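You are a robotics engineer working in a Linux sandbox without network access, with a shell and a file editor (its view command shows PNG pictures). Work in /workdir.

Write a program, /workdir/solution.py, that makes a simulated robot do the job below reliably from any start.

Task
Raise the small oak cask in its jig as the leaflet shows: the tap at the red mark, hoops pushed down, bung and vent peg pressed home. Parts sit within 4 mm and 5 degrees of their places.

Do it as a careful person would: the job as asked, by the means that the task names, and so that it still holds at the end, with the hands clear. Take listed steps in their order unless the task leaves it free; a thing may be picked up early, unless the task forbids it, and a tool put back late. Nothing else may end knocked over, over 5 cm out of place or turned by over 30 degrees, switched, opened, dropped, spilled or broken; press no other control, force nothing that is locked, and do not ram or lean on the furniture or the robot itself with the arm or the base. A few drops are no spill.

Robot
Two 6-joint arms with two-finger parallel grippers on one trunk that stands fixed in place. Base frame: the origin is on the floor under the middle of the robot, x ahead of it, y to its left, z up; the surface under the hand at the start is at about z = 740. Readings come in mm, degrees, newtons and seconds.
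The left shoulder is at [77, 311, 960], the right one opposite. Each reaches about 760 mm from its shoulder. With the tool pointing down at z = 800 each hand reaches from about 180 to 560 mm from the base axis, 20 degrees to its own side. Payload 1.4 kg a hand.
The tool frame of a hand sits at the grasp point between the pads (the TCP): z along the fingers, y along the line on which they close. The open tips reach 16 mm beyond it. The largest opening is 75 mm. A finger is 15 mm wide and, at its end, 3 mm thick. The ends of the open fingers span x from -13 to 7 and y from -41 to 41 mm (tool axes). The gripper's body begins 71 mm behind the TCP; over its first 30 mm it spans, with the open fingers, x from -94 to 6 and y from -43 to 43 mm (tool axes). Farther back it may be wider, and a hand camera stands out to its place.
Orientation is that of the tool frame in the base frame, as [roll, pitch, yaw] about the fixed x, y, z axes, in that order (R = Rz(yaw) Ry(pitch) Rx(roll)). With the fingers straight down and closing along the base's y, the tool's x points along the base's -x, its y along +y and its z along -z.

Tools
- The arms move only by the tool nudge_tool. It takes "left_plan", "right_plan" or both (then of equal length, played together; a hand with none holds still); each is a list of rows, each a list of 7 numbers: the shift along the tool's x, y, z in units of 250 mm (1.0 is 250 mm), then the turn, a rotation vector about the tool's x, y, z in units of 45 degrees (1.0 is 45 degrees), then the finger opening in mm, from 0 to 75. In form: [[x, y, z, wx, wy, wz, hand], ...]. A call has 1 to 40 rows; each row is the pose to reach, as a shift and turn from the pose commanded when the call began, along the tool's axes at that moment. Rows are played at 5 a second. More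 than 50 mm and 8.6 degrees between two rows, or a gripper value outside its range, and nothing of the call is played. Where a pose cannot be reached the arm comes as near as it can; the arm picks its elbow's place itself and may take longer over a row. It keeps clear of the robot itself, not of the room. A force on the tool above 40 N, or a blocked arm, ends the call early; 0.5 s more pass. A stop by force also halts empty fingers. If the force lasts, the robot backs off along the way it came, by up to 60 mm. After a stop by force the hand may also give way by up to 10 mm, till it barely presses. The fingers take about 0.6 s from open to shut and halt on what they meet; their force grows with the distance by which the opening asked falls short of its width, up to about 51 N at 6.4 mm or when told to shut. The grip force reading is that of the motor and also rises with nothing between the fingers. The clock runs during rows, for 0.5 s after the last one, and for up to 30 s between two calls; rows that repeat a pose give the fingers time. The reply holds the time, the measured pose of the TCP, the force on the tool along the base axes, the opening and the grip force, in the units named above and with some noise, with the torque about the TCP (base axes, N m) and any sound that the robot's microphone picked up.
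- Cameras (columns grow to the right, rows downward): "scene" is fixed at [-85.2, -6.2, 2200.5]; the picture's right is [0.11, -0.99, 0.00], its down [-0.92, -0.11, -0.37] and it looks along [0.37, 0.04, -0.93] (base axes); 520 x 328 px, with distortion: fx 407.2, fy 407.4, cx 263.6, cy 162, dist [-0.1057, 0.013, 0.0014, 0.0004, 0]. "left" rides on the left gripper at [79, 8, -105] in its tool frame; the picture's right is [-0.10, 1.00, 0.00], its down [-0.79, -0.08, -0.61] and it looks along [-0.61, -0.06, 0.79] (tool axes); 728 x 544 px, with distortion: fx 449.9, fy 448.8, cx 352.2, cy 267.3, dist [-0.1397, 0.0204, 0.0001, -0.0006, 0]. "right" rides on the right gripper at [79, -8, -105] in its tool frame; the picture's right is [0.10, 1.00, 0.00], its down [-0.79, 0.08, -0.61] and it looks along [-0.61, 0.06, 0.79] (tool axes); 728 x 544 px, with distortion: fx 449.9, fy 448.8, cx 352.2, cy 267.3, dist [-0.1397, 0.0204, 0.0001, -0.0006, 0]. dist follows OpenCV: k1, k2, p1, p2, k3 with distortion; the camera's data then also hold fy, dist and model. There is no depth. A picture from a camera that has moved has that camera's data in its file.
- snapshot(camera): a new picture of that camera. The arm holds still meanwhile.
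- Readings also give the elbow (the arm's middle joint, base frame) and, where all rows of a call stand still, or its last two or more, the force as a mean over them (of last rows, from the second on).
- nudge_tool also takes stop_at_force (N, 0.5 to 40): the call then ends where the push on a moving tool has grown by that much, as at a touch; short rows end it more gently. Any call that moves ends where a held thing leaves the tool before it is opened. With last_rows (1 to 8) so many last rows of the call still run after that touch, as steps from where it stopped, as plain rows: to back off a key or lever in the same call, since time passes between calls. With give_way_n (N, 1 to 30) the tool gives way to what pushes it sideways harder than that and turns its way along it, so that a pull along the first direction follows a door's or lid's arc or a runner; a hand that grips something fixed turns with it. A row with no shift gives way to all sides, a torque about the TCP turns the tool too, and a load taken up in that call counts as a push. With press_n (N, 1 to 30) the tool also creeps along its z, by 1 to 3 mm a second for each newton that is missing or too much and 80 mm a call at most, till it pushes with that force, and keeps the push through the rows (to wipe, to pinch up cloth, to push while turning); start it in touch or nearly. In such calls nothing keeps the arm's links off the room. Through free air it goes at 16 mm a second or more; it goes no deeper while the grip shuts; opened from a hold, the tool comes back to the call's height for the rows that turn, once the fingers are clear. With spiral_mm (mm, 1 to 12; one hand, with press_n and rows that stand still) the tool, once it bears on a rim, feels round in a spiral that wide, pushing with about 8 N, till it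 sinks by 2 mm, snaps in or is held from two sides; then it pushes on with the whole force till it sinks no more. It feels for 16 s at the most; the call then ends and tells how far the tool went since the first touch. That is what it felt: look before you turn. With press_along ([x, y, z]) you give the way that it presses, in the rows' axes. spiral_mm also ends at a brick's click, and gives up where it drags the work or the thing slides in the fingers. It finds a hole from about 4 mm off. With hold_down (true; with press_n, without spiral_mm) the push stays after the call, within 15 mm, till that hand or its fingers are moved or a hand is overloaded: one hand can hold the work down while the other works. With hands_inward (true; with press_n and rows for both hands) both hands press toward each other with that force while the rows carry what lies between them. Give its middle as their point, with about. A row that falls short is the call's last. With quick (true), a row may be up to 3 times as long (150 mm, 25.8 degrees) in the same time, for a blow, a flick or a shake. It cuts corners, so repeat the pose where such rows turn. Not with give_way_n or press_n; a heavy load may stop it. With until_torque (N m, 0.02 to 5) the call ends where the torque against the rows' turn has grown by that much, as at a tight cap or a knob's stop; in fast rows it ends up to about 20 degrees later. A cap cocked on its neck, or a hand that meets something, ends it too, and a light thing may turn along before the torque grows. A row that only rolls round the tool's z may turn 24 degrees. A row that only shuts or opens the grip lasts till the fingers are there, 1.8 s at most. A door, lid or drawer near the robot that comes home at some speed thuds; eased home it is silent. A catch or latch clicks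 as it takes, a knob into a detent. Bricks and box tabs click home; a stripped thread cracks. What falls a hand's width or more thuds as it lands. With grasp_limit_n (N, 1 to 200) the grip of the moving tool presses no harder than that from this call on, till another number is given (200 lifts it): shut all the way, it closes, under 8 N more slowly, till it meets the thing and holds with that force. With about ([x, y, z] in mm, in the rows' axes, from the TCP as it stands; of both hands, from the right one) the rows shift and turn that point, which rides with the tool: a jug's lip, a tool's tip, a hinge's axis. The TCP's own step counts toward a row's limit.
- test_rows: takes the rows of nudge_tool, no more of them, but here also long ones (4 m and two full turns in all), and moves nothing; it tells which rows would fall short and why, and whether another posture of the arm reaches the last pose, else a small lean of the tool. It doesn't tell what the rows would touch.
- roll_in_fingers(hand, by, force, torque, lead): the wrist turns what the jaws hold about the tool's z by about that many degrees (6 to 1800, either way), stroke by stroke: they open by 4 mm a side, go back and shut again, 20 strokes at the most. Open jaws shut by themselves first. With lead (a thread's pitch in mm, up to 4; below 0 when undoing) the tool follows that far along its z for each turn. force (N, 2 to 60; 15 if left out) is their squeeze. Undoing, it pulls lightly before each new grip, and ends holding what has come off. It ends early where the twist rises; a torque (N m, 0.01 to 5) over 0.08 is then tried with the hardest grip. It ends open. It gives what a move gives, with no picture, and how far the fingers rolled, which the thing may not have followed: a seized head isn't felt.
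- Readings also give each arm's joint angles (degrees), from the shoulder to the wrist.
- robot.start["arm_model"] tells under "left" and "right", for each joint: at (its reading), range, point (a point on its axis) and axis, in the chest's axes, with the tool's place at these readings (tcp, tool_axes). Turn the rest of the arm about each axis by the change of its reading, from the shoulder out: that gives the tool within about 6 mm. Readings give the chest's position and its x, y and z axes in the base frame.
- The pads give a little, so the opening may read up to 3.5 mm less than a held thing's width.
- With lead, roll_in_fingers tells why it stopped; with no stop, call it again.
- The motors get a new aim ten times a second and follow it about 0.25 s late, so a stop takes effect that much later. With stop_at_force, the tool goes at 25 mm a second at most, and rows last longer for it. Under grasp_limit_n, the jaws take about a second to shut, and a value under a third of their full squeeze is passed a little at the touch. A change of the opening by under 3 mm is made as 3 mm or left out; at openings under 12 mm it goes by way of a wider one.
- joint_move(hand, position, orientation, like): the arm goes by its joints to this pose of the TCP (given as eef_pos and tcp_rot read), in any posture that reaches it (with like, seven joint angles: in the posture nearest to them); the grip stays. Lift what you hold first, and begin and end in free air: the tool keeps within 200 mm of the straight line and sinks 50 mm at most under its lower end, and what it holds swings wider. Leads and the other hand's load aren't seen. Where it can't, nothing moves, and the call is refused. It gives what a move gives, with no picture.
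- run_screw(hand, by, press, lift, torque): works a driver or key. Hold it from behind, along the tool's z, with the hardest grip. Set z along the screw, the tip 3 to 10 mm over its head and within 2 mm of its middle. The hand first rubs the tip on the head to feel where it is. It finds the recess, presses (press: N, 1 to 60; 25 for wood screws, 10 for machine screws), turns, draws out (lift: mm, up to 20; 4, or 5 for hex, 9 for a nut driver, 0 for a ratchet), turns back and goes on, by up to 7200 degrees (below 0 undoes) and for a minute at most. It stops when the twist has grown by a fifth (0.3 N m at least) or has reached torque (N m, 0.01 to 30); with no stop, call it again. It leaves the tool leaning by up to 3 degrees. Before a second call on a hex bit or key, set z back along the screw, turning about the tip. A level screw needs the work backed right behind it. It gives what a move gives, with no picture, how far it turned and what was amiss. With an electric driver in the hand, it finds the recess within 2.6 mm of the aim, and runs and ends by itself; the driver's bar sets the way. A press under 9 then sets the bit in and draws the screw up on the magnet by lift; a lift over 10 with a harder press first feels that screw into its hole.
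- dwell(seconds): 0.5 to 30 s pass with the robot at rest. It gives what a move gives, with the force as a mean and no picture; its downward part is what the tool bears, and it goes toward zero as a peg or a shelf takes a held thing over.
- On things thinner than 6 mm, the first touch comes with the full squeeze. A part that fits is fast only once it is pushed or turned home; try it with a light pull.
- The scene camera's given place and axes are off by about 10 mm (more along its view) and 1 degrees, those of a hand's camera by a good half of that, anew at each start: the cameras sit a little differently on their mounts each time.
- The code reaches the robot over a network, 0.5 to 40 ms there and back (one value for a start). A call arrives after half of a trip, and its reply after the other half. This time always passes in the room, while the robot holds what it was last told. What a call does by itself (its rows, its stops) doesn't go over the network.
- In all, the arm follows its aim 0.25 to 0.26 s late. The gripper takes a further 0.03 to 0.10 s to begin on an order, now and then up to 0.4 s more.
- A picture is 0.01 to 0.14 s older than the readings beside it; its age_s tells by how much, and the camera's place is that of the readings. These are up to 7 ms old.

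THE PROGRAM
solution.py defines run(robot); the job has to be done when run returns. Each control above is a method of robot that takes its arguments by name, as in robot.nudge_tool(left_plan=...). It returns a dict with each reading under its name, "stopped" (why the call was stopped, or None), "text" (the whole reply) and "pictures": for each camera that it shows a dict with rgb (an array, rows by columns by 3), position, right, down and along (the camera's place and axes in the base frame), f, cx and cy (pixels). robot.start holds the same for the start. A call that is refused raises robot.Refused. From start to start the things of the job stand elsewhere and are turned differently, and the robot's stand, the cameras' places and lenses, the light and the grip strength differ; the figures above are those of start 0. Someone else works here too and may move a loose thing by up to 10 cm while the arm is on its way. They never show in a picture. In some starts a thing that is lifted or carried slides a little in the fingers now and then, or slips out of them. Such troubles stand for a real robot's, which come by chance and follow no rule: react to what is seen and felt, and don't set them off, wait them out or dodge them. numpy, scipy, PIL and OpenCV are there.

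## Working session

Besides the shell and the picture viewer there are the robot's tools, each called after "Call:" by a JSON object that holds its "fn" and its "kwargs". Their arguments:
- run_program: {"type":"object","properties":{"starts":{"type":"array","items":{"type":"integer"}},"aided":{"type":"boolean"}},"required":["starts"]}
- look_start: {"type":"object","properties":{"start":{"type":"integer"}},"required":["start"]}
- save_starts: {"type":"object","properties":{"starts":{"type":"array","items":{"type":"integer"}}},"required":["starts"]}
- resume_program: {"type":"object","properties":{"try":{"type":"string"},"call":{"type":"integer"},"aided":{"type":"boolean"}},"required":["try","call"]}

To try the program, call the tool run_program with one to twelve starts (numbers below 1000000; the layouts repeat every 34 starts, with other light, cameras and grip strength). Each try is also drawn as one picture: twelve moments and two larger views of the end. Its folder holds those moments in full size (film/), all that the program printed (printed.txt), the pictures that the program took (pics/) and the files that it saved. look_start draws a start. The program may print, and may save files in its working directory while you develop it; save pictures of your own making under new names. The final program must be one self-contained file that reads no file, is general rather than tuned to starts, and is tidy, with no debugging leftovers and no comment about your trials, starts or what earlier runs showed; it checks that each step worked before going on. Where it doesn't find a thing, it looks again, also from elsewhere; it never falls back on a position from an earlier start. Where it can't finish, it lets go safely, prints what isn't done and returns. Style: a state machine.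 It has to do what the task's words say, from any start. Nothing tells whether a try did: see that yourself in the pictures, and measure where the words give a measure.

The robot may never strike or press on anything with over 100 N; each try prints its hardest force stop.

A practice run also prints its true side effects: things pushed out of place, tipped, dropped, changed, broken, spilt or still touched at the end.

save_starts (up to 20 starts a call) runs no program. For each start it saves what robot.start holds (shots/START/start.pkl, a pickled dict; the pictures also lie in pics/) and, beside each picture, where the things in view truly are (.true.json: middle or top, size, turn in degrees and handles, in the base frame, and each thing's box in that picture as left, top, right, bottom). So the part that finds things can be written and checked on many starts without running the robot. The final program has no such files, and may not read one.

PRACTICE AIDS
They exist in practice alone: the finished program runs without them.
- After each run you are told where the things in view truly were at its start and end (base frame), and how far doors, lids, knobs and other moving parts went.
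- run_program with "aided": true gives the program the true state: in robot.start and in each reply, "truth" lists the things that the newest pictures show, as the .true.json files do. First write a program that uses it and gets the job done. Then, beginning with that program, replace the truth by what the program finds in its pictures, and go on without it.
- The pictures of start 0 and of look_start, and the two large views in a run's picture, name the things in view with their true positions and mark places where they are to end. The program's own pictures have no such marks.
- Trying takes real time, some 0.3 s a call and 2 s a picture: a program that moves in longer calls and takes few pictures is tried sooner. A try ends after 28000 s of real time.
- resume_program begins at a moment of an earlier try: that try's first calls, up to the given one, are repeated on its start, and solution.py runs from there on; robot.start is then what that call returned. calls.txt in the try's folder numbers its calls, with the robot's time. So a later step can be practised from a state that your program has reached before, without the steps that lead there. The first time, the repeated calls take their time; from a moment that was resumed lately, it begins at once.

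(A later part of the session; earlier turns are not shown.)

```bash
cd /workdir/dev; cat src/30_shape.py src/50_arm.py
```

```text
# ---------------------------------------------------------------- shapes

# Log colour of an upright face against the table top: lightness, red over green, green over blue.
MATERIALS = {
    "table": (-0.4, 0, 0), "jig": (-0.25, -0.53, -0.12), "mark": (-0.15, 0.96, -0.03), "lid": (0.18, 0.03, 0.22),
    "pine": (0.18, -0.03, 0.12), "oak": (0.08, 0.1, 0.32), "brass": (-0.35, 0.0, 0.62), "iron": (-0.15, -0.16, -0.17),
    "copper": (-0.5, 0.36, 0.42), "rubber": (-0.12, 0.68, 0.31), "hand": (-0.45, -0.19, -0.19), "unknown": (0.7, -0.25, -0.2),
}
KIND = {name: k for k, name in enumerate(MATERIALS)}
TO_TONES = np.array([[1 / 3, 1, 0], [1 / 3, -1, 1], [1 / 3, 0, -1]])
TONES = np.array(list(MATERIALS.values()))
COLOURS = TONES @ inv(TO_TONES)
TOP_LIGHT = 0.4
WOODS = [KIND["lid"], KIND["pine"]]


class Shape:
    """A rigid thing made of convex blocks and of tubes along z. It serves sight and collision alike."""

    def __init__(self, spacing=7.0):
        self.spacing = spacing
        self.planes, self.kinds, self.tubes = np.zeros((0, 16, 4)), [], []
        self.edges = np.zeros((0, 4, 3))
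        self.corners = np.zeros((0, 3))

    def _cover(self, points):
        self.corners = np.r_[self.corners, points]
        low, high = self.corners.min(0), self.corners.max(0)
        self.middle, self.half = (low + high) / 2, (high - low) / 2

    def line(self, a, b, left=UP, right=-UP):
        """An edge from a to b between faces with the given normals."""
        count = int(norm(b - a) / self.spacing + 0.7)
        points = a + (b - a) * (np.arange(count)[:, None] + 0.5) / max(count, 1)
        rows = np.stack(np.broadcast_arrays(points, unit(b - a), left, right), 1)
        self.edges = np.r_[self.edges, rows]

    def block(self, corners, material, edges=True):
        corners = np.asarray(corners, float)
        hull = ConvexHull(corners)
        faces = hull.equations
        same = np.abs(faces[:, None] - faces).max(-1) < 1e-4
        first = np.unique(same.argmax(1))
        self.planes = np.r_[self.planes, faces[np.resize(first, 16)][None]]
        self.kinds.append(KIND[material])
        self._cover(corners)
        for i, k in itertools.product(range(len(faces) if edges else 0), range(3)):
            j = hull.neighbors[i, k]
            if i < j and not same[i, j]:
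                self.line(*corners[np.delete(hull.simplices[i], k)], faces[i, :3], faces[j, :3])
        return self

    def prism(self, outline, z0, z1, material, edges=True):
        return self.block([(p[0], p[1], z) for p in outline for z in (z0, z1)], material, edges)

    def box(self, x0, x1, y0, y1, z0, z1, material, edges=True):
        return self.prism([(x0, y0), (x1, y0), (x1, y1), (x0, y1)], z0, z1, material, edges)

    def tube(self, inner, outer, z0, z1, material):
        self.tubes.append((inner, outer, z0, z1, KIND[material]))
        for (radius, side), (z, lid) in itertools.product(((outer, 1), (inner, -1)), ((z1, 1), (z0, -1))):
            if radius:
                out = ring(1, 0, max(12, int(2 * np.pi * radius / self.spacing)), 1.0)
                rows = np.broadcast_arrays(out * radius + UP * z, np.cross(UP, out), out * side, UP * lid)
                self.edges = np.r_[self.edges, np.stack(rows, 1)]
        self._cover(np.r_[ring(outer, z0, 24), ring(outer, z1, 24)])
        return self

    @lru_cache(None)
    def skin(self):
        """Some seventy points spread over the edges."""
        points = self.edges[:, 0]
        chosen, far = [0], np.full(len(points), np.inf)
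        while len(chosen) < min(70, len(points)):
            far = np.minimum(far, norm(points - points[chosen[-1]]))
            chosen.append(far.argmax())
        return points[chosen]

    def outline(self, eye):
        """Points and directions of the edges that can show from the eye."""
        point, along, left, right = self.edges.transpose(1, 0, 2)
        a, b = [((eye - point) * face).sum(1) > 0 for face in (left, right)]
        keep = (a != b) | (a & ((left * right).sum(1) < 0.8))
        points, directions = [point[keep]], [along[keep]]
        for _, outer, z0, z1, _ in self.tubes:
            if norm(eye[:2]) > 1.5 * outer:
                half = np.arccos(outer / norm(eye[:2]))
                count = int((z1 - z0) / self.spacing + 0.7)
                a, z = grid(np.radians(heading(eye)) + [-half, half], z0 + (z1 - z0) * (np.arange(count) + 0.5) / max(count, 1))
                points.append(np.c_[outer * np.cos(a), outer * np.sin(a), z])
                directions.append(np.tile(UP, (len(z), 1)))
        return np.concatenate(points), np.concatenate(directions)

    def cast(self, eye, rays):
        """Depth, material and surface normal where rays from the eye first meet the shape."""
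        depth, kind, normal = np.full(len(rays), np.inf), np.zeros(len(rays), int), np.zeros((len(rays), 3))
        rays = np.where(np.abs(rays) < 1e-9, 1e-9, rays)
        ends = (self.middle - eye + np.multiply.outer([-1, 1], self.half)[:, None]) / rays
        near = np.flatnonzero(np.maximum(ends.min(0).max(1), 0) < ends.max(0).min(1))
        rays = rays[near]

        def note(t, material, facing):
            closer = (t > 0) & (t < depth[near])
            at = near[closer]
            depth[at], kind[at], normal[at] = t[closer], material, facing[closer]

        for planes, material in zip(self.planes, self.kinds) if len(near) else ():
            rate = rays @ planes[:, :3].T
            t = -(planes[:, :3] @ eye + planes[:, 3]) / np.where(np.abs(rate) < 1e-12, 1e-12, rate)
            entry = np.where(rate < 0, t, -np.inf)
            first = entry.max(1)
            note(np.where(first < np.where(rate < 0, np.inf, t).min(1), first, -1), material, planes[entry.argmax(1), :3])
        for inner, outer, z0, z1, material in self.tubes if len(near) else ():
            flat = (rays[:, :2] ** 2).sum(1)
            mid = -(rays[:, :2] @ eye[:2]) / flat
            miss = ((eye[:2] + rays[:, :2] * mid[:, None]) ** 2).sum(1)
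            wide, narrow = [np.sqrt(np.maximum(r * r - miss, 0) / flat) for r in (outer, inner)]
            lids = np.sort((np.array([z0, z1]) - eye[2]) / rays[:, 2:], axis=1)
            for a, b, side in ((mid - wide, mid - narrow, 1), (mid + narrow, mid + wide, -1)):
                t = np.maximum(a, lids[:, 0])
                wall = side * unit((eye + rays * t[:, None]) * [1, 1, 0])
                facing = np.where((t > a)[:, None], -np.sign(rays[:, 2:]) * UP, wall)
                note(np.where(t < np.minimum(b, lids[:, 1]), t, -1), material, facing)
        return depth, kind, normal

    def distance(self, points, radii):
        """Gap between spheres and the shape; never overestimated."""
        beyond = np.abs(points - self.middle) - self.half
        gap = norm(np.maximum(beyond, 0)) - radii
        near = np.flatnonzero(gap < 25)
        if len(near):
            p = points[near]
            parts = [np.full(len(p), np.inf)]
            if len(self.planes):
                parts.append((np.tensordot(p, self.planes[..., :3], (1, 2)) + self.planes[..., 3]).max(2).min(1))
            for inner, outer, z0, z1, _ in self.tubes:
                r = norm(p[:, :2])
                side = np.maximum(r - outer, inner - r if inner else -outer)
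                height = np.maximum(p[:, 2] - z1, z0 - p[:, 2])
                parts.append(np.hypot(np.maximum(side, 0), np.maximum(height, 0)) + np.minimum(np.maximum(side, height), 0))
            exact = np.min(parts, 0) - radii[near]
            gap[near] = np.where(beyond[near].max(1) > 0, np.maximum(exact, gap[near]), exact)
        return gap


class Body:
    """A shape at a pose in the room.

    Its stand is the rack, tray or jig that it sits in, if any; its berth is its first stand and its pose in that.
    """

    def __init__(self, name, shape, at, stand=None):
        self.name, self.shape, self.pose, self.stand = name, shape, at, stand
        self.berth = stand and (stand, inv(stand.pose) @ at)

    def centre(self):
        return apply(self.pose, self.shape.middle)


# ---------------------------------------------------------------- motion

class NoWay(Trouble):
    """No free path was found."""


@lru_cache(60)
def hand_spheres(width):
    """Rows of x, y, z and radius that cover the gripper and its camera in the tool frame."""
    rows = []
    for z, count in ((15, 3), (10, 4), (4, 5), (-3, 5), (-10, 6), (-19, 6), (-31, 5), (-45, 5), (-58, 6)):
        thick, back = [np.interp(-z, -line[:, 2], line[:, k]) for line, k in ((FINGER_FRONT, 1), (FINGER_BACK, 0))]
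        radius = max(thick, 2.6) / 2
        rows += [(x, side * (width / 2 + radius), z, radius)
                 for x in np.linspace(7 - radius, back + radius, count) for side in (1, -1)]
    rows += [(x, y, -75, 16) for x in np.linspace(-83, -5, 5) for y in (-32, -11, 11, 32)]
    rows += [(-76, 0, -95, 26), (-44, 0, -108, 38), (-44, 0, -140, 38), (-85, 0, -166, 42), (82, 0, -109, 27)]
    return np.array(rows + [(x, 0, -113, 15) for x in (0, 18, 36, 54)], float)


def fence(x0, x1, y0, y1, z0, z1):
    return Body("fence", Shape().box(x0, x1, y0, y1, z0, z1, "unknown", False), np.eye(4))


class Arm:
    """One arm: its state, its paths through the room, and their execution against the joints' friction."""

    LEVER = np.array([8.0, 8.0, 6.0, 4.5, 3.5, 2.0])
    STIFFNESS = np.array([80.0, 80.0, 80.0, 10.0, 10.0, 10.0])
    FOLDED = np.array([-25.0, 112.0, 55.0, 0.0, 0.0])
    FRICTION = np.array([0.32, 1.05, 0.55, 0.56, 0.55, 0.43])

    def __init__(self, cell, hand):
        self.cell, self.hand = cell, hand
        self.kinematics = Kinematics(cell.robot.start, hand)
        self.calibration = Calibration(self.kinematics, hand)
        self.local = np.eye(4)
        self.held, self.grip = None, None
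        self.read(cell.robot.start)
        self.command, self.opening = self.q.copy(), 75.0
        self.sag = np.array([0.0, -0.15, -0.15, 0.0, 0.0, 0.0])
        self.in_step, self.free, self.push = True, True, np.zeros(3)

    # state

    def read(self, reply):
        R = Rotation.from_euler("xyz", reply[self.hand + "_tcp_rot"], degrees=True).as_matrix()
        self.q = self.kinematics.solve(pose(R, reply[self.hand + "_eef_pos"]))[0]
        self.width = reply[self.hand + "_width"]
        self.force = np.array(reply[self.hand + "_wrist_force"], float)
        self.carry()

    def carry(self):
        if self.held:
            self.held.pose = self.tool() @ self.grip

    def tool(self, q=None):
        return self.local @ self.calibration.tool(self.q if q is None else q)

    def solve(self, T):
        return self.calibration.solve(inv(self.local) @ T)

    @contextmanager
    def unbiased(self):
        """Sets aside the correction that holds only near the present posture."""
        kept, self.local = self.local, np.eye(4)
        try:
            yield
        finally:
            self.local = kept

    def take(self, body):
        self.held, self.grip = body, None if body is None else inv(self.tool()) @ body.pose

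    def bodies(self):
        """The hand and the limbs as things that can hide others from a camera."""
        joints = self.kinematics.forward(self.q)[1]
        limbs, corners = Shape(), 38 * np.array([(1, 1, 0), (1, -1, 0), (-1, 0, 1), (-1, 0, -1)])
        for a, b in zip(joints[1:4], joints[2:5]):
            limbs.block(np.r_[a + corners, b + corners], "unknown", False)
        return [Body("hand", hand_shape(round(self.width, 1)), self.tool()), Body("arm", limbs, np.eye(4))]

    # clearance

    def spheres(self, q, width=None):
        """Centres and radii of spheres that cover the hand and the arm from the elbow on."""
        rows = hand_spheres(round(max(self.width, self.opening) if width is None else width, 1))
        joints = self.kinematics.forward(q)[1]
        share = np.linspace(0, 1, 7)[:, None]
        fore = joints[..., 2:3, :] + share * (joints[..., 3:4, :] - joints[..., 2:3, :])
        upper = joints[..., 1:2, :] + share[4:6] * (joints[..., 2:3, :] - joints[..., 1:2, :])
        points = np.concatenate([apply(self.tool(q), rows[:, :3]), joints[..., 4:5, :], fore, upper], -2)
        return points, np.r_[rows[:, 3], 42, np.full(9, 46.0)]

    def laden(self, q, width=None):
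        """The same spheres, and more for the held thing."""
        points, radii = self.spheres(q, width)
        if not self.held:
            return points, radii
        skin = self.held.shape.skin()
        return np.concatenate([points, apply(self.tool(q) @ self.grip, skin)], -2), np.r_[radii, np.ones(len(skin))]

    def gaps(self, q, width=None, skip=(), loaded=True):
        """Least distance of the arm and its load from everything else, for each posture."""
        spheres, other = (self.laden if loaded else self.spheres)(q, width), self.cell.other(self)
        gap = self.cell.gaps(*spheres, (self.held, *skip))
        return gap if other in skip else np.minimum(gap, apart(spheres, other.spheres(other.q)) - 25)

    # paths

    def steps(self, a, b, size=12.0):
        count = int((np.abs(b - a) * self.LEVER).sum() / 1.5 / size) + 1
        return a + (b - a) * np.arange(1, count + 1)[:, None] / count

    def climb(self, q, spare, rng):
        """Postures that lead step by step from q up into open space and back toward the shoulder."""
        home, chain, gap = np.r_[q[0], self.FOLDED], [], self.gaps(q[None])[0]
        for _ in range(24):
            trials = q + unit(rng.normal(size=(48, 6)) * [1, 1, 1, 1, 0.6, 0.4]) * np.clip(1.5 * gap, 10, 45) / self.LEVER
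            gaps, (points, radii) = self.gaps(trials), self.laden(trials)
            low = (points[..., 2] - radii).min(-1)
            merit = np.minimum(gaps, 30) + 0.6 * np.minimum(low, 950) - 0.3 * norm((trials - home) * self.LEVER)
            best = np.argmax(merit + 10 * np.minimum(spare(trials, gaps), 1))
            q, gap = trials[best], gaps[best]
            chain.append(q)
            if low[best] > 950 and gap > 30:
                break
        return chain + [home]

    def route(self, goal, margin):
        """Corner postures of a free way to the goal, from a lazily checked road map; None if none is found."""
        ends = np.array([self.q, goal])
        end_gaps, end_points = self.gaps(ends), self.tool(ends)[:, :3, 3]
        least_room = min(3, self.kinematics.room(ends).min() - 0.1)

        def spare(q, gaps):
            away = norm(self.tool(q)[:, None, :3, 3] - end_points)
            need = np.minimum(margin, (end_gaps + max(margin / 90, 0.12) * away - 2).min(1))
            return np.minimum(gaps - need, 5 * (self.kinematics.room(q) - least_room))

        def free(a, b):
            q = self.steps(a, b)
            return all((spare(part, self.gaps(part)) >= 0).all() for part in (q[::5], q))

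        if free(*ends):
            return [goal]
        rng, nodes, checked = np.random.default_rng(0), ends, {}
        for _ in range(3):
            nodes = np.concatenate([nodes, *(self.climb(end, spare, rng) for end in ends)])
            cost = norm((nodes[:, None] - nodes) * self.LEVER) ** 1.1 + 25
            for (i, j), good in checked.items():
                cost[i, j] = cost[j, i] = cost[i, j] * good
            for _ in range(120):
                before, chain = dijkstra(cost, indices=1, return_predecessors=True)[1], [0]
                while chain[-1] != 1 and before[0] >= 0:
                    chain.append(before[chain[-1]])
                for i, j in zip(chain, chain[1:]):
                    if (i, j) not in checked:
                        checked[i, j] = free(nodes[i], nodes[j])
                    if not checked[i, j]:
                        cost[i, j] = cost[j, i] = 0
                        break
                else:
                    if before[0] < 0:
                        break
                    return list(nodes[chain[1:]])
        return None

    def travel(self, goal, opening=None):
        """Goes to a posture round all that is known, slower where it passes close."""
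        fine, last = [], self.q
        if opening is not None:
            self.opening = opening
        corners = next(filter(None, (self.route(goal, margin) for margin in (32, 18, 7))), None)
        if corners is None:
            raise NoWay(f"no free way for the {self.hand} arm")
        for corner in corners:
            part = self.steps(last, corner, 4.0)
            stride = np.clip(ndimage.minimum_filter1d(self.gaps(part), 9) / 4.5, 2, 9)
            mark = np.floor(np.cumsum(1 / stride))
            fine += list(part[:-1][np.diff(mark) > 0]) + [corner]
            last = corner
        self.play(np.array(fine))

    def straight(self, stations, step=8.0):
        """Postures along the straight ways of the tool through one pose or several."""
        poses = [self.tool()]
        for T in np.reshape(stations, (-1, 4, 4)):
            way = untwist(inv(poses[-1]) @ T)
            poses += list(between(poses[-1], T, int(max(norm(way[:3]), 3 * norm(way[3:])) / step) + 1))
        q = self.solve(np.array(poses[1:]))[0]
        if self.kinematics.room(q).min() < min(0.5, self.kinematics.room(self.q) - 0.5) or q[:, 2].min() < min(6, self.q[2] - 1):
            raise Trouble(f"the {self.hand} arm cannot follow a straight way")
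        return q

    def slide(self, T, step=8.0):
        self.play(self.straight(T, step))

    # execution

    def send(self, commands, opening=None):
        """Plays commanded postures as rows."""
        if opening is not None:
            self.opening = float(np.clip(opening, 0, 75))
        limits = self.kinematics.limits + [0.3, -0.3]
        queue, last = [], self.command
        for q in np.clip(commands, limits[:, 0], limits[:, 1]):
            for count in itertools.count(1):
                part = np.linspace(last, q, count + 1)
                tools = self.kinematics.tool(part)
                ways = untwist(inv(tools[:-1]) @ tools[1:])
                if norm(ways[:, :3]).max() < 44 and norm(ways[:, 3:]).max() < 7.5 and np.abs(q - last).max() < 20 * count:
                    break
            queue += list(part[1:])
            last = q
        for first in range(0, len(queue), 40):
            part = np.array(queue[first:first + 40])
            ways = untwist(inv(self.kinematics.tool(self.command)) @ self.kinematics.tool(part)) / np.repeat([250, 45], 3)
            self.nudge(np.c_[ways, np.full(len(part), self.opening)].tolist(), part[-1])

    def nudge(self, rows, end, **options):
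        """Plays rows that end at a commanded posture, and raises what went wrong in them."""
        reply = self.cell.note(self.cell.robot.nudge_tool(**{self.hand + "_plan": rows}, **options))
        self.command, stopped = end, reply["stopped"]
        if stopped:
            self.command, self.in_step = self.q.copy(), False
        elif "out of reach" in reply["text"]:
            self.in_step, resting = False, self.q + self.lead(self.q)
            if self.free and norm((resting - end) * self.LEVER) > 18:
                self.command, stopped = resting, "kept from its pose"
        if self.held and (self.width < 0.8 or "left the tool" in (stopped or "")):
            body, self.held = self.held, None
            raise Trouble(f"the {body.name} has slipped out of the fingers")
        if stopped and not (options and "left the tool" in stopped):
            raise Trouble(f"the {self.hand} arm was {stopped}")

    def deflection(self, force, point, q):
        """How far the joints' commands must lead for a point (tool frame) to push with a force (N)."""
        tool, joints, axes = self.kinematics.forward(q)
        return np.degrees(np.cross(axes, apply(tool, [point]) - joints) @ force / 1000 / self.STIFFNESS)

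    def lead(self, q):
        """How far the commands must lie beyond postures for the arm to rest there with its load."""
        if not self.held:
            return self.sag
        return self.sag + self.deflection(WEIGHTS[self.held.shape] * UP, apply(self.grip, self.held.shape.middle), q)

    def play(self, postures):
        """Moves through postures, leading each joint by as much as its friction holds it back."""
        change = np.diff(np.r_[[self.q], postures], axis=0)
        aims = postures + self.lead(postures)
        commands = aims + 0.85 * self.FRICTION * np.clip(change / 0.1, -1, 1)
        self.free, self.push = True, np.zeros(3)
        self.send([*commands, commands[-1], aims[-1]])

    def ease(self, stations, step=4.0, force=None, point=(0, 0, 0), fade=8, tremor=1.8):
        """Goes straight through poses with a tremor that frees the joints of their friction and then dies away.

        With a force (N), a point given in the tool frame pushes on what it meets. Coming through free air, the
        push begins at the end of the way; otherwise the push that is there passes over into the new one.
        """
        postures, wanted = self.straight(stations, step), np.zeros(3) if force is None else force
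        rows = 2 + int(norm(wanted - self.push) / 2)
        if self.free:
            share, present = np.r_[np.zeros(len(postures)), np.arange(1, rows + 1)[:rows * (force is not None)] / rows], 0
        else:
            share, present = np.linspace(0, 1, max(rows, len(postures)) + 1)[1:], self.command - self.lead(self.q) - self.q
        share = np.r_[share, np.ones(fade + 1)][:, None]
        postures = postures[np.minimum(np.arange(len(share)), len(postures) - 1)]
        aims = postures + self.lead(postures) + share * self.deflection(wanted, point, postures[-1]) + (1 - share) * present
        sizes = np.r_[np.full(len(aims) - fade - 1, tremor), np.linspace(tremor, 0.6, fade), 0]
        self.free, self.push = force is None, wanted
        self.send(aims + (sizes * (-1) ** np.arange(len(sizes)))[:, None] * self.FRICTION * [1, 1, -1, 1, 1, 1])

    def thrust(self, T, force, point):
        """Builds up a hard push at a pose and takes it back in the same call. The robot may end it early as blocked."""
        q, ramp = self.solve(T)[0], np.linspace(0.05, 1, 8)
        self.free, self.push = False, ramp[0] * force
        with suppress(Trouble):
            self.send(q + self.lead(q) + np.r_[ramp[1:], 1, 1, ramp[::-1], ramp[0]][:, None] * self.deflection(force, point, q))

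    def settle(self, T, within=1.0, point=(0, 0, 0), tries=3):
        """Eases to T through free air until a point given in the tool frame is where T has it."""
        for attempt in range(tries):
            self.ease(T, tremor=2.4 if attempt else 2.0)
            if self.in_step:
                self.sag = np.clip(self.sag + np.clip(self.command - self.q - self.lead(self.q), -0.6, 0.6) / 3, -1.2, 1.2)
            else:
                self.command, self.in_step = self.q + self.lead(self.q), True
            error = apply(self.tool(), point) - apply(T, point)
            if norm(error * [1, 1, 0.7]) < within:
                break
        return error

    def set_opening(self, opening):
        self.send([self.command] * 2, opening)

    def shut(self, width, opening=0.0, squeeze=200):
        """Closes the fingers in small steps on a thing of about that width."""
        steps = np.arange(max(width - 3, 12.2, opening + 3), self.opening - 3, 4.5)[::-1]
        self.opening = opening
        self.nudge([[0.0] * 6 + [float(each)] for each in (*steps, opening, opening)], self.command, grasp_limit_n=squeeze)


def apart(first, second):
    """Least distance between one arm's spheres, in many postures, and the other's; the robot wants a berth round the large ones."""
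    (a, ra), (b, rb) = [(points, radii + 10 * (radii > 15)) for points, radii in (first, second)]
    keep_a, keep_b = [(r > 12.5) | (np.arange(len(r)) % 5 == 0) for r in (ra, rb)]
    d = cdist(a[..., keep_a, :].reshape(-1, 3), b[keep_b]) - rb[keep_b]
    return (d.min(1).reshape(a.shape[:-2] + (-1,)) - ra[keep_a]).min(-1)
```

```bash
cd /workdir/dev; cat src/60_cell.py src/70_grasp.py
```

```text
class Cell:
    """The two arms, their cameras, and what is known of the things on the table."""

    def __init__(self, robot):
        self.robot = robot
        self.bodies = {}
        self.jig_free, self.snapped, self.refound = True, False, None
        self.leaflet = Body("leaflet", Shape().box(0, 200, -170, 430, -20, 330, "unknown", False), on_table(738, 0) @ turn(1, 14))
        self.fences = [self.leaflet, fence(0, 1200, -1200, -575, 0, 930), fence(-300, 168, -600, 600, 0, 880),
                       fence(-300, 120, -340, 340, 0, 990), fence(-300, 95, -160, 160, 0, 1700)]
        self.arms = {hand: Arm(self, hand) for hand in HANDS}

    def other(self, arm):
        return self.arms[HANDS[arm.hand == "left"]]

    def nearest(self, spot):
        """The arm whose base is nearer to a spot."""
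        return min(self.arms.values(), key=lambda arm: norm(arm.kinematics.base[:2] - spot[:2]))

    def add(self, name, shape, at):
        self.bodies[name] = Body(name, shape, at)
        return self.bodies[name]

    def staves(self):
        return [body for body in self.bodies.values() if body.shape in (STAVE, TAP_STAVE)]

    def group(self, stand):
        """A stand and all that sits in it."""
        return [body for body in self.bodies.values() if stand is not None and stand in (body, body.stand)]

    @contextmanager
    def without(self, *bodies):
        """Leaves bodies out of the known things for a while."""
        kept = self.bodies
        self.bodies = {name: body for name, body in kept.items() if body not in bodies}
        try:
            yield
        finally:
            self.bodies = kept

    @contextmanager
    def wary(self):
        """Keeps the arms above anything that may stand on the table unknown."""
        self.fences.append(fence(150, 900, -700, 800, 700, 912))
        try:
            yield
        finally:
            self.fences.pop()

    def note(self, reply):
        self.snapped = self.snapped or "snap" in reply["text"].partition("heard")[2]
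        for arm in self.arms.values():
            arm.read(reply)
        return reply

    def gaps(self, points, radii, skip=(), floor=TABLE):
        """Least distance of each set of spheres from the table and the things on it."""
        flat, sizes = points.reshape(-1, 3), np.broadcast_to(radii, points.shape[:-1]).ravel()
        gap = np.minimum(flat[:, 2] - sizes - floor, 80)
        for body in [*self.bodies.values(), *self.fences]:
            if body not in skip:
                box = apply(body.pose, body.shape.corners)
                near = np.flatnonzero(((flat > box.min(0) - 90) & (flat < box.max(0) + 90)).all(1))
                if len(near):
                    gap[near] = np.minimum(gap[near], body.shape.distance(apply(inv(body.pose), flat[near]), sizes[near]))
        return gap.reshape(points.shape[:-1]).min(-1)

    # looking

    def view_of(self, arm, picture):
        view = View(picture, arm.tool() @ arm.calibration.mount(), arm.hand)
        view.q, view.fingers = arm.q.copy(), hand_shape(round(arm.width, 1))
        view.blockers = self.other(arm).bodies()
        view.cover(apply(arm.tool(), view.fingers.corners[:64].reshape(8, 8, 3)))
        return view

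    def look(self, arm):
        self.note(self.robot.dwell(seconds=0.5))
        return self.view_of(arm, self.robot.snapshot(camera=arm.hand)["pictures"][arm.hand])

    def own_hand(self, view):
        return Body("hand", view.fingers, view.pose @ inv(self.arms[view.hand].calibration.mount()))

    def scene(self, view):
        return [*self.bodies.values(), *view.blockers, self.own_hand(view), self.leaflet]

    def renew(self, views):
        """Gives earlier views the camera poses of the present calibration."""
        for view in views:
            calibration = self.arms[view.hand].calibration
            view.pose = calibration.tool(view.q) @ calibration.mount()

    def viewpoints(self, arm, target, distance, elevation, count=6000, row=140):
        """Free postures from which the arm's camera has the target near the given row of its picture."""
        rng = np.random.default_rng(len(self.bodies))
        azimuth = heading(target - arm.kinematics.base) + rng.uniform(-110, 110, count)
        cameras = (shift(*target) @ turn(2, azimuth) @ turn(1, 90 + rng.uniform(*elevation, count))
                   @ shift(0, 0, -rng.uniform(*distance, count)) @ turn(2, rng.uniform(-180, 180, count))
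                   @ turn(0, -np.degrees(np.arctan((267 - row) / 450))))
        q, room = arm.solve(cameras @ inv(arm.calibration.mount()))
        q = q[room > 7][:300]
        return q[arm.gaps(q, skip=[self.other(arm)]) > 22] if len(q) else q

    def visible(self, arm, q, points, skip):
        """For each posture and point, whether the arm's camera would see the point."""
        mount = arm.calibration.mount()
        cameras = arm.tool(q) @ mount
        seen = apply(inv(cameras), points)
        x, y = seen[..., 0] / seen[..., 2], seen[..., 1] / seen[..., 2]
        shown = (seen[..., 2] > 60) & (np.abs(x) < 0.78) & (y > -0.58) & (y < 0.33)
        shown &= np.isinf(hand_shape(round(arm.opening)).cast(mount[:3, 3], unit(seen).reshape(-1, 3) @ mount[:3, :3].T)[0]).reshape(x.shape)
        tall = [body for body in self.bodies.values() if body not in skip and body.shape.half[2] > 20] + self.other(arm).bodies()
        for k, point in enumerate(points):
            shown[:, k] &= cast(tall, point, unit(cameras[:, :3, 3] - point))[0] > norm(seen[:, k])
        return shown

    def park(self, arm):
        """Takes the arm out of the other's way, to its own side."""
        side = 1 if arm.hand == "left" else -1
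        arm.local = np.eye(4)
        arm.travel(np.r_[18.0 * side, arm.FOLDED], opening=None if arm.held else 75)

    # calibration

    def sight_fingers(self, view):
        calibration = self.arms[view.hand].calibration
        hand, kept = self.own_hand(view), view.pose
        view.pose = hand.pose @ calibration.nominal
        loose = Loose(view, 1.3 * calibration.SIGMA[6:12])
        result = fit([view], [hand], lambda view: [hand, *self.bodies.values()], [loose], [loose])[hand]
        if result.share > 0.6:
            calibration.mounts.append((inv(hand.pose) @ view.pose, weight_of(loose.covariance, [0.2] * 3 + [0.1] * 3)))
        view.pose = kept

    def sight_jig(self, view):
        """Finds the jig in a view without trusting the camera's pose; returns where it appears to stand."""
        calibration = self.arms[view.hand].calibration
        known = self.bodies.get("jig")
        middle, reach = (known.pose[:2, 3], (70, 70)) if known else ((560, 50), (330, 420))
        yaws = heading(known.pose[:, 0]) + np.arange(-9, 10, 3) if known else np.arange(-180, 180, 6)
        for at, _ in candidates([view], JIG, yaws, middle, reach, 1, step=2.5 if known else 4.0):
            jig = Body("jig", JIG, at)
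            sight = apply(inv(at), view.pose[:3, 3])
            line = turn(2, heading(sight)) @ turn(1, np.degrees(np.arccos(unit(sight)[2])))
            loose = Loose(jig, [5, 5, 18, 3, 3, 3], shift(0, 0, 14) @ line)
            others = [body for body in self.bodies.values() if body is not known]
            fit([view], [jig], lambda view: [jig, self.own_hand(view), *view.blockers, *others], [loose], [loose])
            kept, loose = view.pose, Loose(view, [12, 12, 12, 3, 3, 3])
            result = fit([view], [jig], lambda view: [jig, self.own_hand(view), *view.blockers, *others], [loose])[jig]
            seen, view.pose = inv(jig.pose) @ view.pose, kept
            if result.share > 0.7 and result.faint > 0.45 and result.count > 40:
                calibration.sightings.append((view.q, seen, weight_of(loose.covariance, [0.5] * 3 + [0.08] * 3)))
                return at
        return None

    def calibrate(self, arm, distance, count):
        """Looks at the jig from postures that differ as much as they can from those used so far."""
        jig, views = self.bodies["jig"], []
        options = self.viewpoints(arm, jig.pose[:3, 3] + 20 * UP, distance, (40, 88))
        options = options[arm.gaps(options) > 22]
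        options = options[self.visible(arm, options, apply(jig.pose, JIG.skin()[:24]), [jig]).mean(1) > 0.75]
        chosen, spread = [], np.array([0.5, 1, 1, 1.3, 1.3, 0.6])
        used = [q for q, _, _ in arm.calibration.sightings] or [arm.q]
        while len(chosen) < min(count, len(options)):
            chosen.append(options[cdist(options * spread, np.array(used + chosen) * spread).min(1).argmax()])
        while chosen:
            try:
                arm.travel(chosen.pop(int(np.argmin(norm((chosen - arm.q) * arm.LEVER)))))
            except NoWay:
                continue
            views.append(self.look(arm))
            if len(arm.calibration.mounts) < 5:
                self.sight_fingers(views[-1])
            self.sight_jig(views[-1])
            jig.pose = arm.calibration.update(jig.pose, np.array([30, 30, 5]) * self.jig_free)
        return views


# ---------------------------------------------------------------- choosing grasps

class Pinch:
    """The ways to pinch a part: at spots on its top whose y is the closing line, leaning about that line.

    With a skew the fingers come down turned by so many degrees, and their squeeze turns the part square to them.
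    """

    def __init__(self, spots, width, depth, clearance, lift, skews=(0,), cost=0.0, squeeze=200):
        self.width, self.depth, self.lift, self.squeeze = width, depth, lift, squeeze
        skew, flip, lean = grid(skews, [0, 180], np.arange(-20, 71, 5))
        ahead = 3.5 * np.clip(lean / 30, -1, 1)
        tools = (shift(0, 0, (5.1 - np.abs(ahead)) * np.abs(np.sin(np.radians(lean))) - depth)
                 @ turn(2, flip) @ DOWN @ turn(1, -lean) @ shift(-1.2 - ahead, 0, -15.8))
        spots = spots.reshape(-1, 1, 4, 4)
        self.poses, self.holds = [(spots @ each).reshape(-1, 4, 4) for each in (turn(2, skew) @ tools, tools)]
        self.ups = np.repeat(spots[:, 0, :3, 2], len(tools), axis=0)
        self.leans, self.skews = np.tile(lean, len(spots)), np.tile(skew, len(spots))
        self.costs = (self.leans / 35) ** 2 + (self.skews / 35) ** 2 + cost
        self.opening = width + 2 * clearance


AROUND = turn(2, np.arange(0, 360, 10))
PINCHES = {
    IRON: Pinch(AROUND @ shift(0, 63.7, 20), 2, 11, 11, 30),
    COPPER: Pinch(AROUND @ shift(0, 68.5, 16), 2, 10, 11, 30),
    BOTTOM: Pinch(shift([-26, -13, 0, 13, 26], 0, 22), 16, 13, 10, 30),
    HEAD: Pinch(AROUND[:18] @ shift(0, 0, 21), 37.5, 12, 10, 30),
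    BUNG: Pinch(AROUND[:18] @ shift(0, 0, 28), 29, 10, 9, 30, squeeze=30),
    PEG: Pinch(AROUND[:18] @ shift(0, 0, 36.5), 12, 13, 9, 30),
}
TURNING = Pinch(shift([-15, 0, 15], 0, 22), 16, 12.5, 29.5, 30, np.arange(-60, 61, 10))
BY_FACES = Pinch(shift(57.6, 0, 150) @ turn(2, 90), 8.0, 17.5, 11, 36)
BY_SIDES = Pinch(shift(59.3, 0, 150), 38, 16, 8, 34, cost=1.0)
BY_TIP = Pinch(shift(59.3, 0, 150), 38, 10, 8, 34, cost=5.0)
STAVE_PINCHES = BY_FACES, BY_SIDES, BY_TIP
ALONG = shift(0, 0, [50, 65, 80, 95])
BY_EDGES = Pinch(ALONG[:, None] @ shift([70, 52.8], 0, 0) @ turn(2, [0, 180]) @ turn(1, 90), 42, 12.5, 9, 45)
BY_BELLY = Pinch(shift(61.4, [21, -21], 78) @ turn(2, [90, -90]) @ turn(1, 90), 16, 22, 11, 45)
LYING_PINCHES = {
    STAVE: (BY_EDGES, BY_BELLY),
    TAP_STAVE: (BY_EDGES, BY_BELLY),
    BUNG: (Pinch(AROUND @ shift(14.6, 0, 21) @ turn(1, 90), 29, 21, 10, 35, squeeze=30),),
    PEG: (Pinch(AROUND @ shift(6, 0, 28) @ turn(1, 90), 12, 9.5, 10, 35),),
}
RELEASE = 9.0
AWKWARD = 60.0      # the cost of a grasp for which the part must first be moved


def lying(body):
    return body.shape in LYING_PINCHES and tilt(body.pose) > 45


def raised(T, lift):
    """A pose moved up by a height, or along a vector."""
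    return shift(*(lift if np.ndim(lift) else lift * UP)) @ T


def strain(arm, tools, lift):
    """Postures for tool poses and for the same poses lifted, and a cost that grows toward the joints' limits."""
    q, room = arm.calibration.solve(np.stack([tools, raised(tools, lift)]))
    room = np.minimum(room, (q[..., 2] - 12) / 3).min(0)
    return q, np.where(room > 3.5, 7 / np.maximum(room, 1), np.inf)


def nearness(gap, least):
    return np.where(gap > least, 2 / np.maximum(gap, 0.5), np.inf)


def rate(arm, tools, width, lift, skip=(), least=1.5):
    """What each tool pose costs an arm that comes from above; endless where it cannot be taken."""
    q, cost = strain(arm, tools, lift)
    able = np.isfinite(cost)
    if able.any():
        with arm.unbiased():
            gap = arm.gaps(q[:, able], width, (*skip, arm.cell.other(arm)), loaded=False).min(0)
        cost[able] += nearness(gap, least)
    return cost


def plan_hooking(cell):
    """The azimuth toward which the copper hoop is best hooked over the leaning staves.

    With it come the hoop's shifts from the cask's axis that leave most room: hooked, and drawn across.
    """
    tops = np.concatenate([apply(stave.pose, ring(61, 150, 21)[[-1, 0, 1]]) for stave in cell.staves()])
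    tops, plans = (tops - cell.bodies["jig"].pose[:3, 3]) * [1, 1, 0], []
    shifts = np.stack(grid(np.arange(-17, 18), np.arange(-17, 18), [0]), -1)
    for azimuth in range(0, 360, 9):
        toward = np.cos(np.radians(heading(tops) - azimuth))
        spans = [cdist(shifts, points).max(1) for points in (tops[toward > -0.05], np.where(toward[:, None] > 0.3, 61 * unit(tops), tops))]
        least = [span.min() for span in spans]
        plans.append((max(least) + 0.2 * sum(least), azimuth, *(shifts[span.argmin()] for span in spans)))
    return min(plans, key=lambda plan: plan[0])[1:]


def cheapest(arm, body, pinch, holds, costs, targets):
    """The least total cost over holds and targets, with the index of each.

    The copper hoop is best held across from where it is hooked, so that the inner finger has room.
    """
    tools = targets[:, None] @ holds
    costs = costs + np.zeros(tools.shape[:2])
    if body.shape is COPPER:
        costs += np.maximum(40 + (tools - targets[:, None])[..., :3, 3] @ turn(2, plan_hooking(arm.cell)[0])[:3, 0], 0) / 8
    bound = strain(arm, tools, pinch.lift)[1] + costs
    order = np.argsort(bound, axis=None)[:np.isfinite(bound).sum()]
    for first in range(0, len(order), 200):
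        target, hold = np.unravel_index(order[first:first + 200], bound.shape)
        total = costs[target, hold] + rate(arm, tools[target, hold], pinch.width + RELEASE, pinch.lift, [body], 0.3)
        if np.isfinite(total).any():
            return total.min(), hold[total.argmin()], target[total.argmin()]
    return np.inf, None, None


def grasp_costs(arm, body, pinch):
    """What each way of pinching a body from above costs; the fingers may touch a lid itself."""
    costs, up = pinch.costs.copy(), pinch.ups @ body.pose[2, :3]
    above = up >= max(up.max() - 0.005, 0.7)
    skip = [body] * (body.shape in (BOTTOM, HEAD))
    costs[above] += np.minimum(rate(arm, body.pose @ pinch.poses[above], pinch.opening, pinch.lift, skip), AWKWARD)
    return np.where(above, costs, np.inf)


class Move:
    """An arm, a body, and one way of pinching it.

    A stave's move names its slot and, if the stave lies, the other arm's move that lifts it. A move that only
    shifts a part on the table names the spots that will do.
    """

    def __init__(self, arm, body, pinch, index, cost):
        self.arm, self.body, self.pinch, self.cost = arm, body, pinch, cost
        self.grasp, self.hold = pinch.poses[index], pinch.holds[index]
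        self.slot, self.lifting, self.spots = None, None, None


def best_move(moves):
    return min(moves, key=lambda move: move.cost, default=None)


def plan_move(cell, body, targets):
    """The cheapest arm and grasp for moving a body to one of some targets; None if there is none."""
    moves = []
    for arm, pinch in itertools.product(cell.arms.values(), LYING_PINCHES[body.shape] if lying(body) else [PINCHES[body.shape]]):
        costs = grasp_costs(arm, body, pinch)
        able = np.flatnonzero(np.isfinite(costs))
        cost, hold, _ = cheapest(arm, body, pinch, pinch.holds[able], costs[able], targets)
        if np.isfinite(cost):
            moves.append(Move(arm, body, pinch, able[hold], cost))
    return best_move(moves)


def ready(move):
    """Whether there is a move, and its part can be taken as it lies."""
    return move is not None and move.cost < AWKWARD


def plan_turn(cell, body, targets):
    """The cheapest skewed squeeze after which the bottom can be moved to a target; None if there is none."""
    moves = []
    for arm in cell.arms.values():
        costs = grasp_costs(arm, body, TURNING)
        for skew in set(TURNING.skews) - {0}:
            index = np.where(TURNING.skews == skew, costs, np.inf).argmin()
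            move = Move(arm, body, TURNING, index, costs[index])
            with cell.without(body):
                later = plan_move(cell, Body(body.name, BOTTOM, body.pose @ move.grasp @ inv(move.hold)), targets) if ready(move) else None
            if ready(later):
                move.cost += 2 * later.cost
                moves.append(move)
    return best_move(moves)


MEETINGS = on_table(*grid(range(300, 551, 50), range(-150, 251, 50), range(0, 360, 20), range(110, 311, 40))) @ shift(*-FOOT)


def meeting(arm, stave, giving, taking):
    """A free posture in which the other arm holds a stave out upright to an arm; None if there is none.

    Giving and taking are the strains of the two arms at the meeting places.
    """
    cell, giver, cost = arm.cell, arm.cell.other(arm), giving[1] + taking[1]
    order = np.argsort(cost)[:np.isfinite(cost).sum()]
    for k in order[::len(order) // 40 + 1]:
        with giver.unbiased(), arm.unbiased():
            spheres = giver.spheres(giving[0][:1, k], 65), arm.spheres(taking[0][0, k], BY_FACES.opening)
        load = apply(MEETINGS[k], stave.shape.skin()), 0.0
        if apart(*spheres)[0] > 35 and all(cell.gaps(*each, [stave]) > 25 for each in (*spheres, load)):
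            return giving[0][0, k]
    return None


def plan_offers(arm, stave):
    """For some of an arm's grasps by the faces, the other arm's cheapest move that picks a lying stave up for it."""
    giver, offers = arm.cell.other(arm), {}
    wanted = {k: strain(arm, MEETINGS @ BY_FACES.poses[k], BY_FACES.lift) for k in np.flatnonzero(np.isin(BY_FACES.leans, (20, 30, 40, 50)))}
    moves = [Move(giver, stave, pinch, k, cost) for pinch in LYING_PINCHES[stave.shape]
             for k, cost in enumerate(grasp_costs(giver, stave, pinch)) if np.isfinite(cost) and pinch.leans[k] % 10 == 0]
    for move in sorted(moves, key=lambda move: move.cost):
        giving = strain(giver, MEETINGS @ move.hold, 0)
        offers.update({k: move for k in wanted if k not in offers and meeting(arm, stave, giving, wanted[k]) is not None})
    return offers
```

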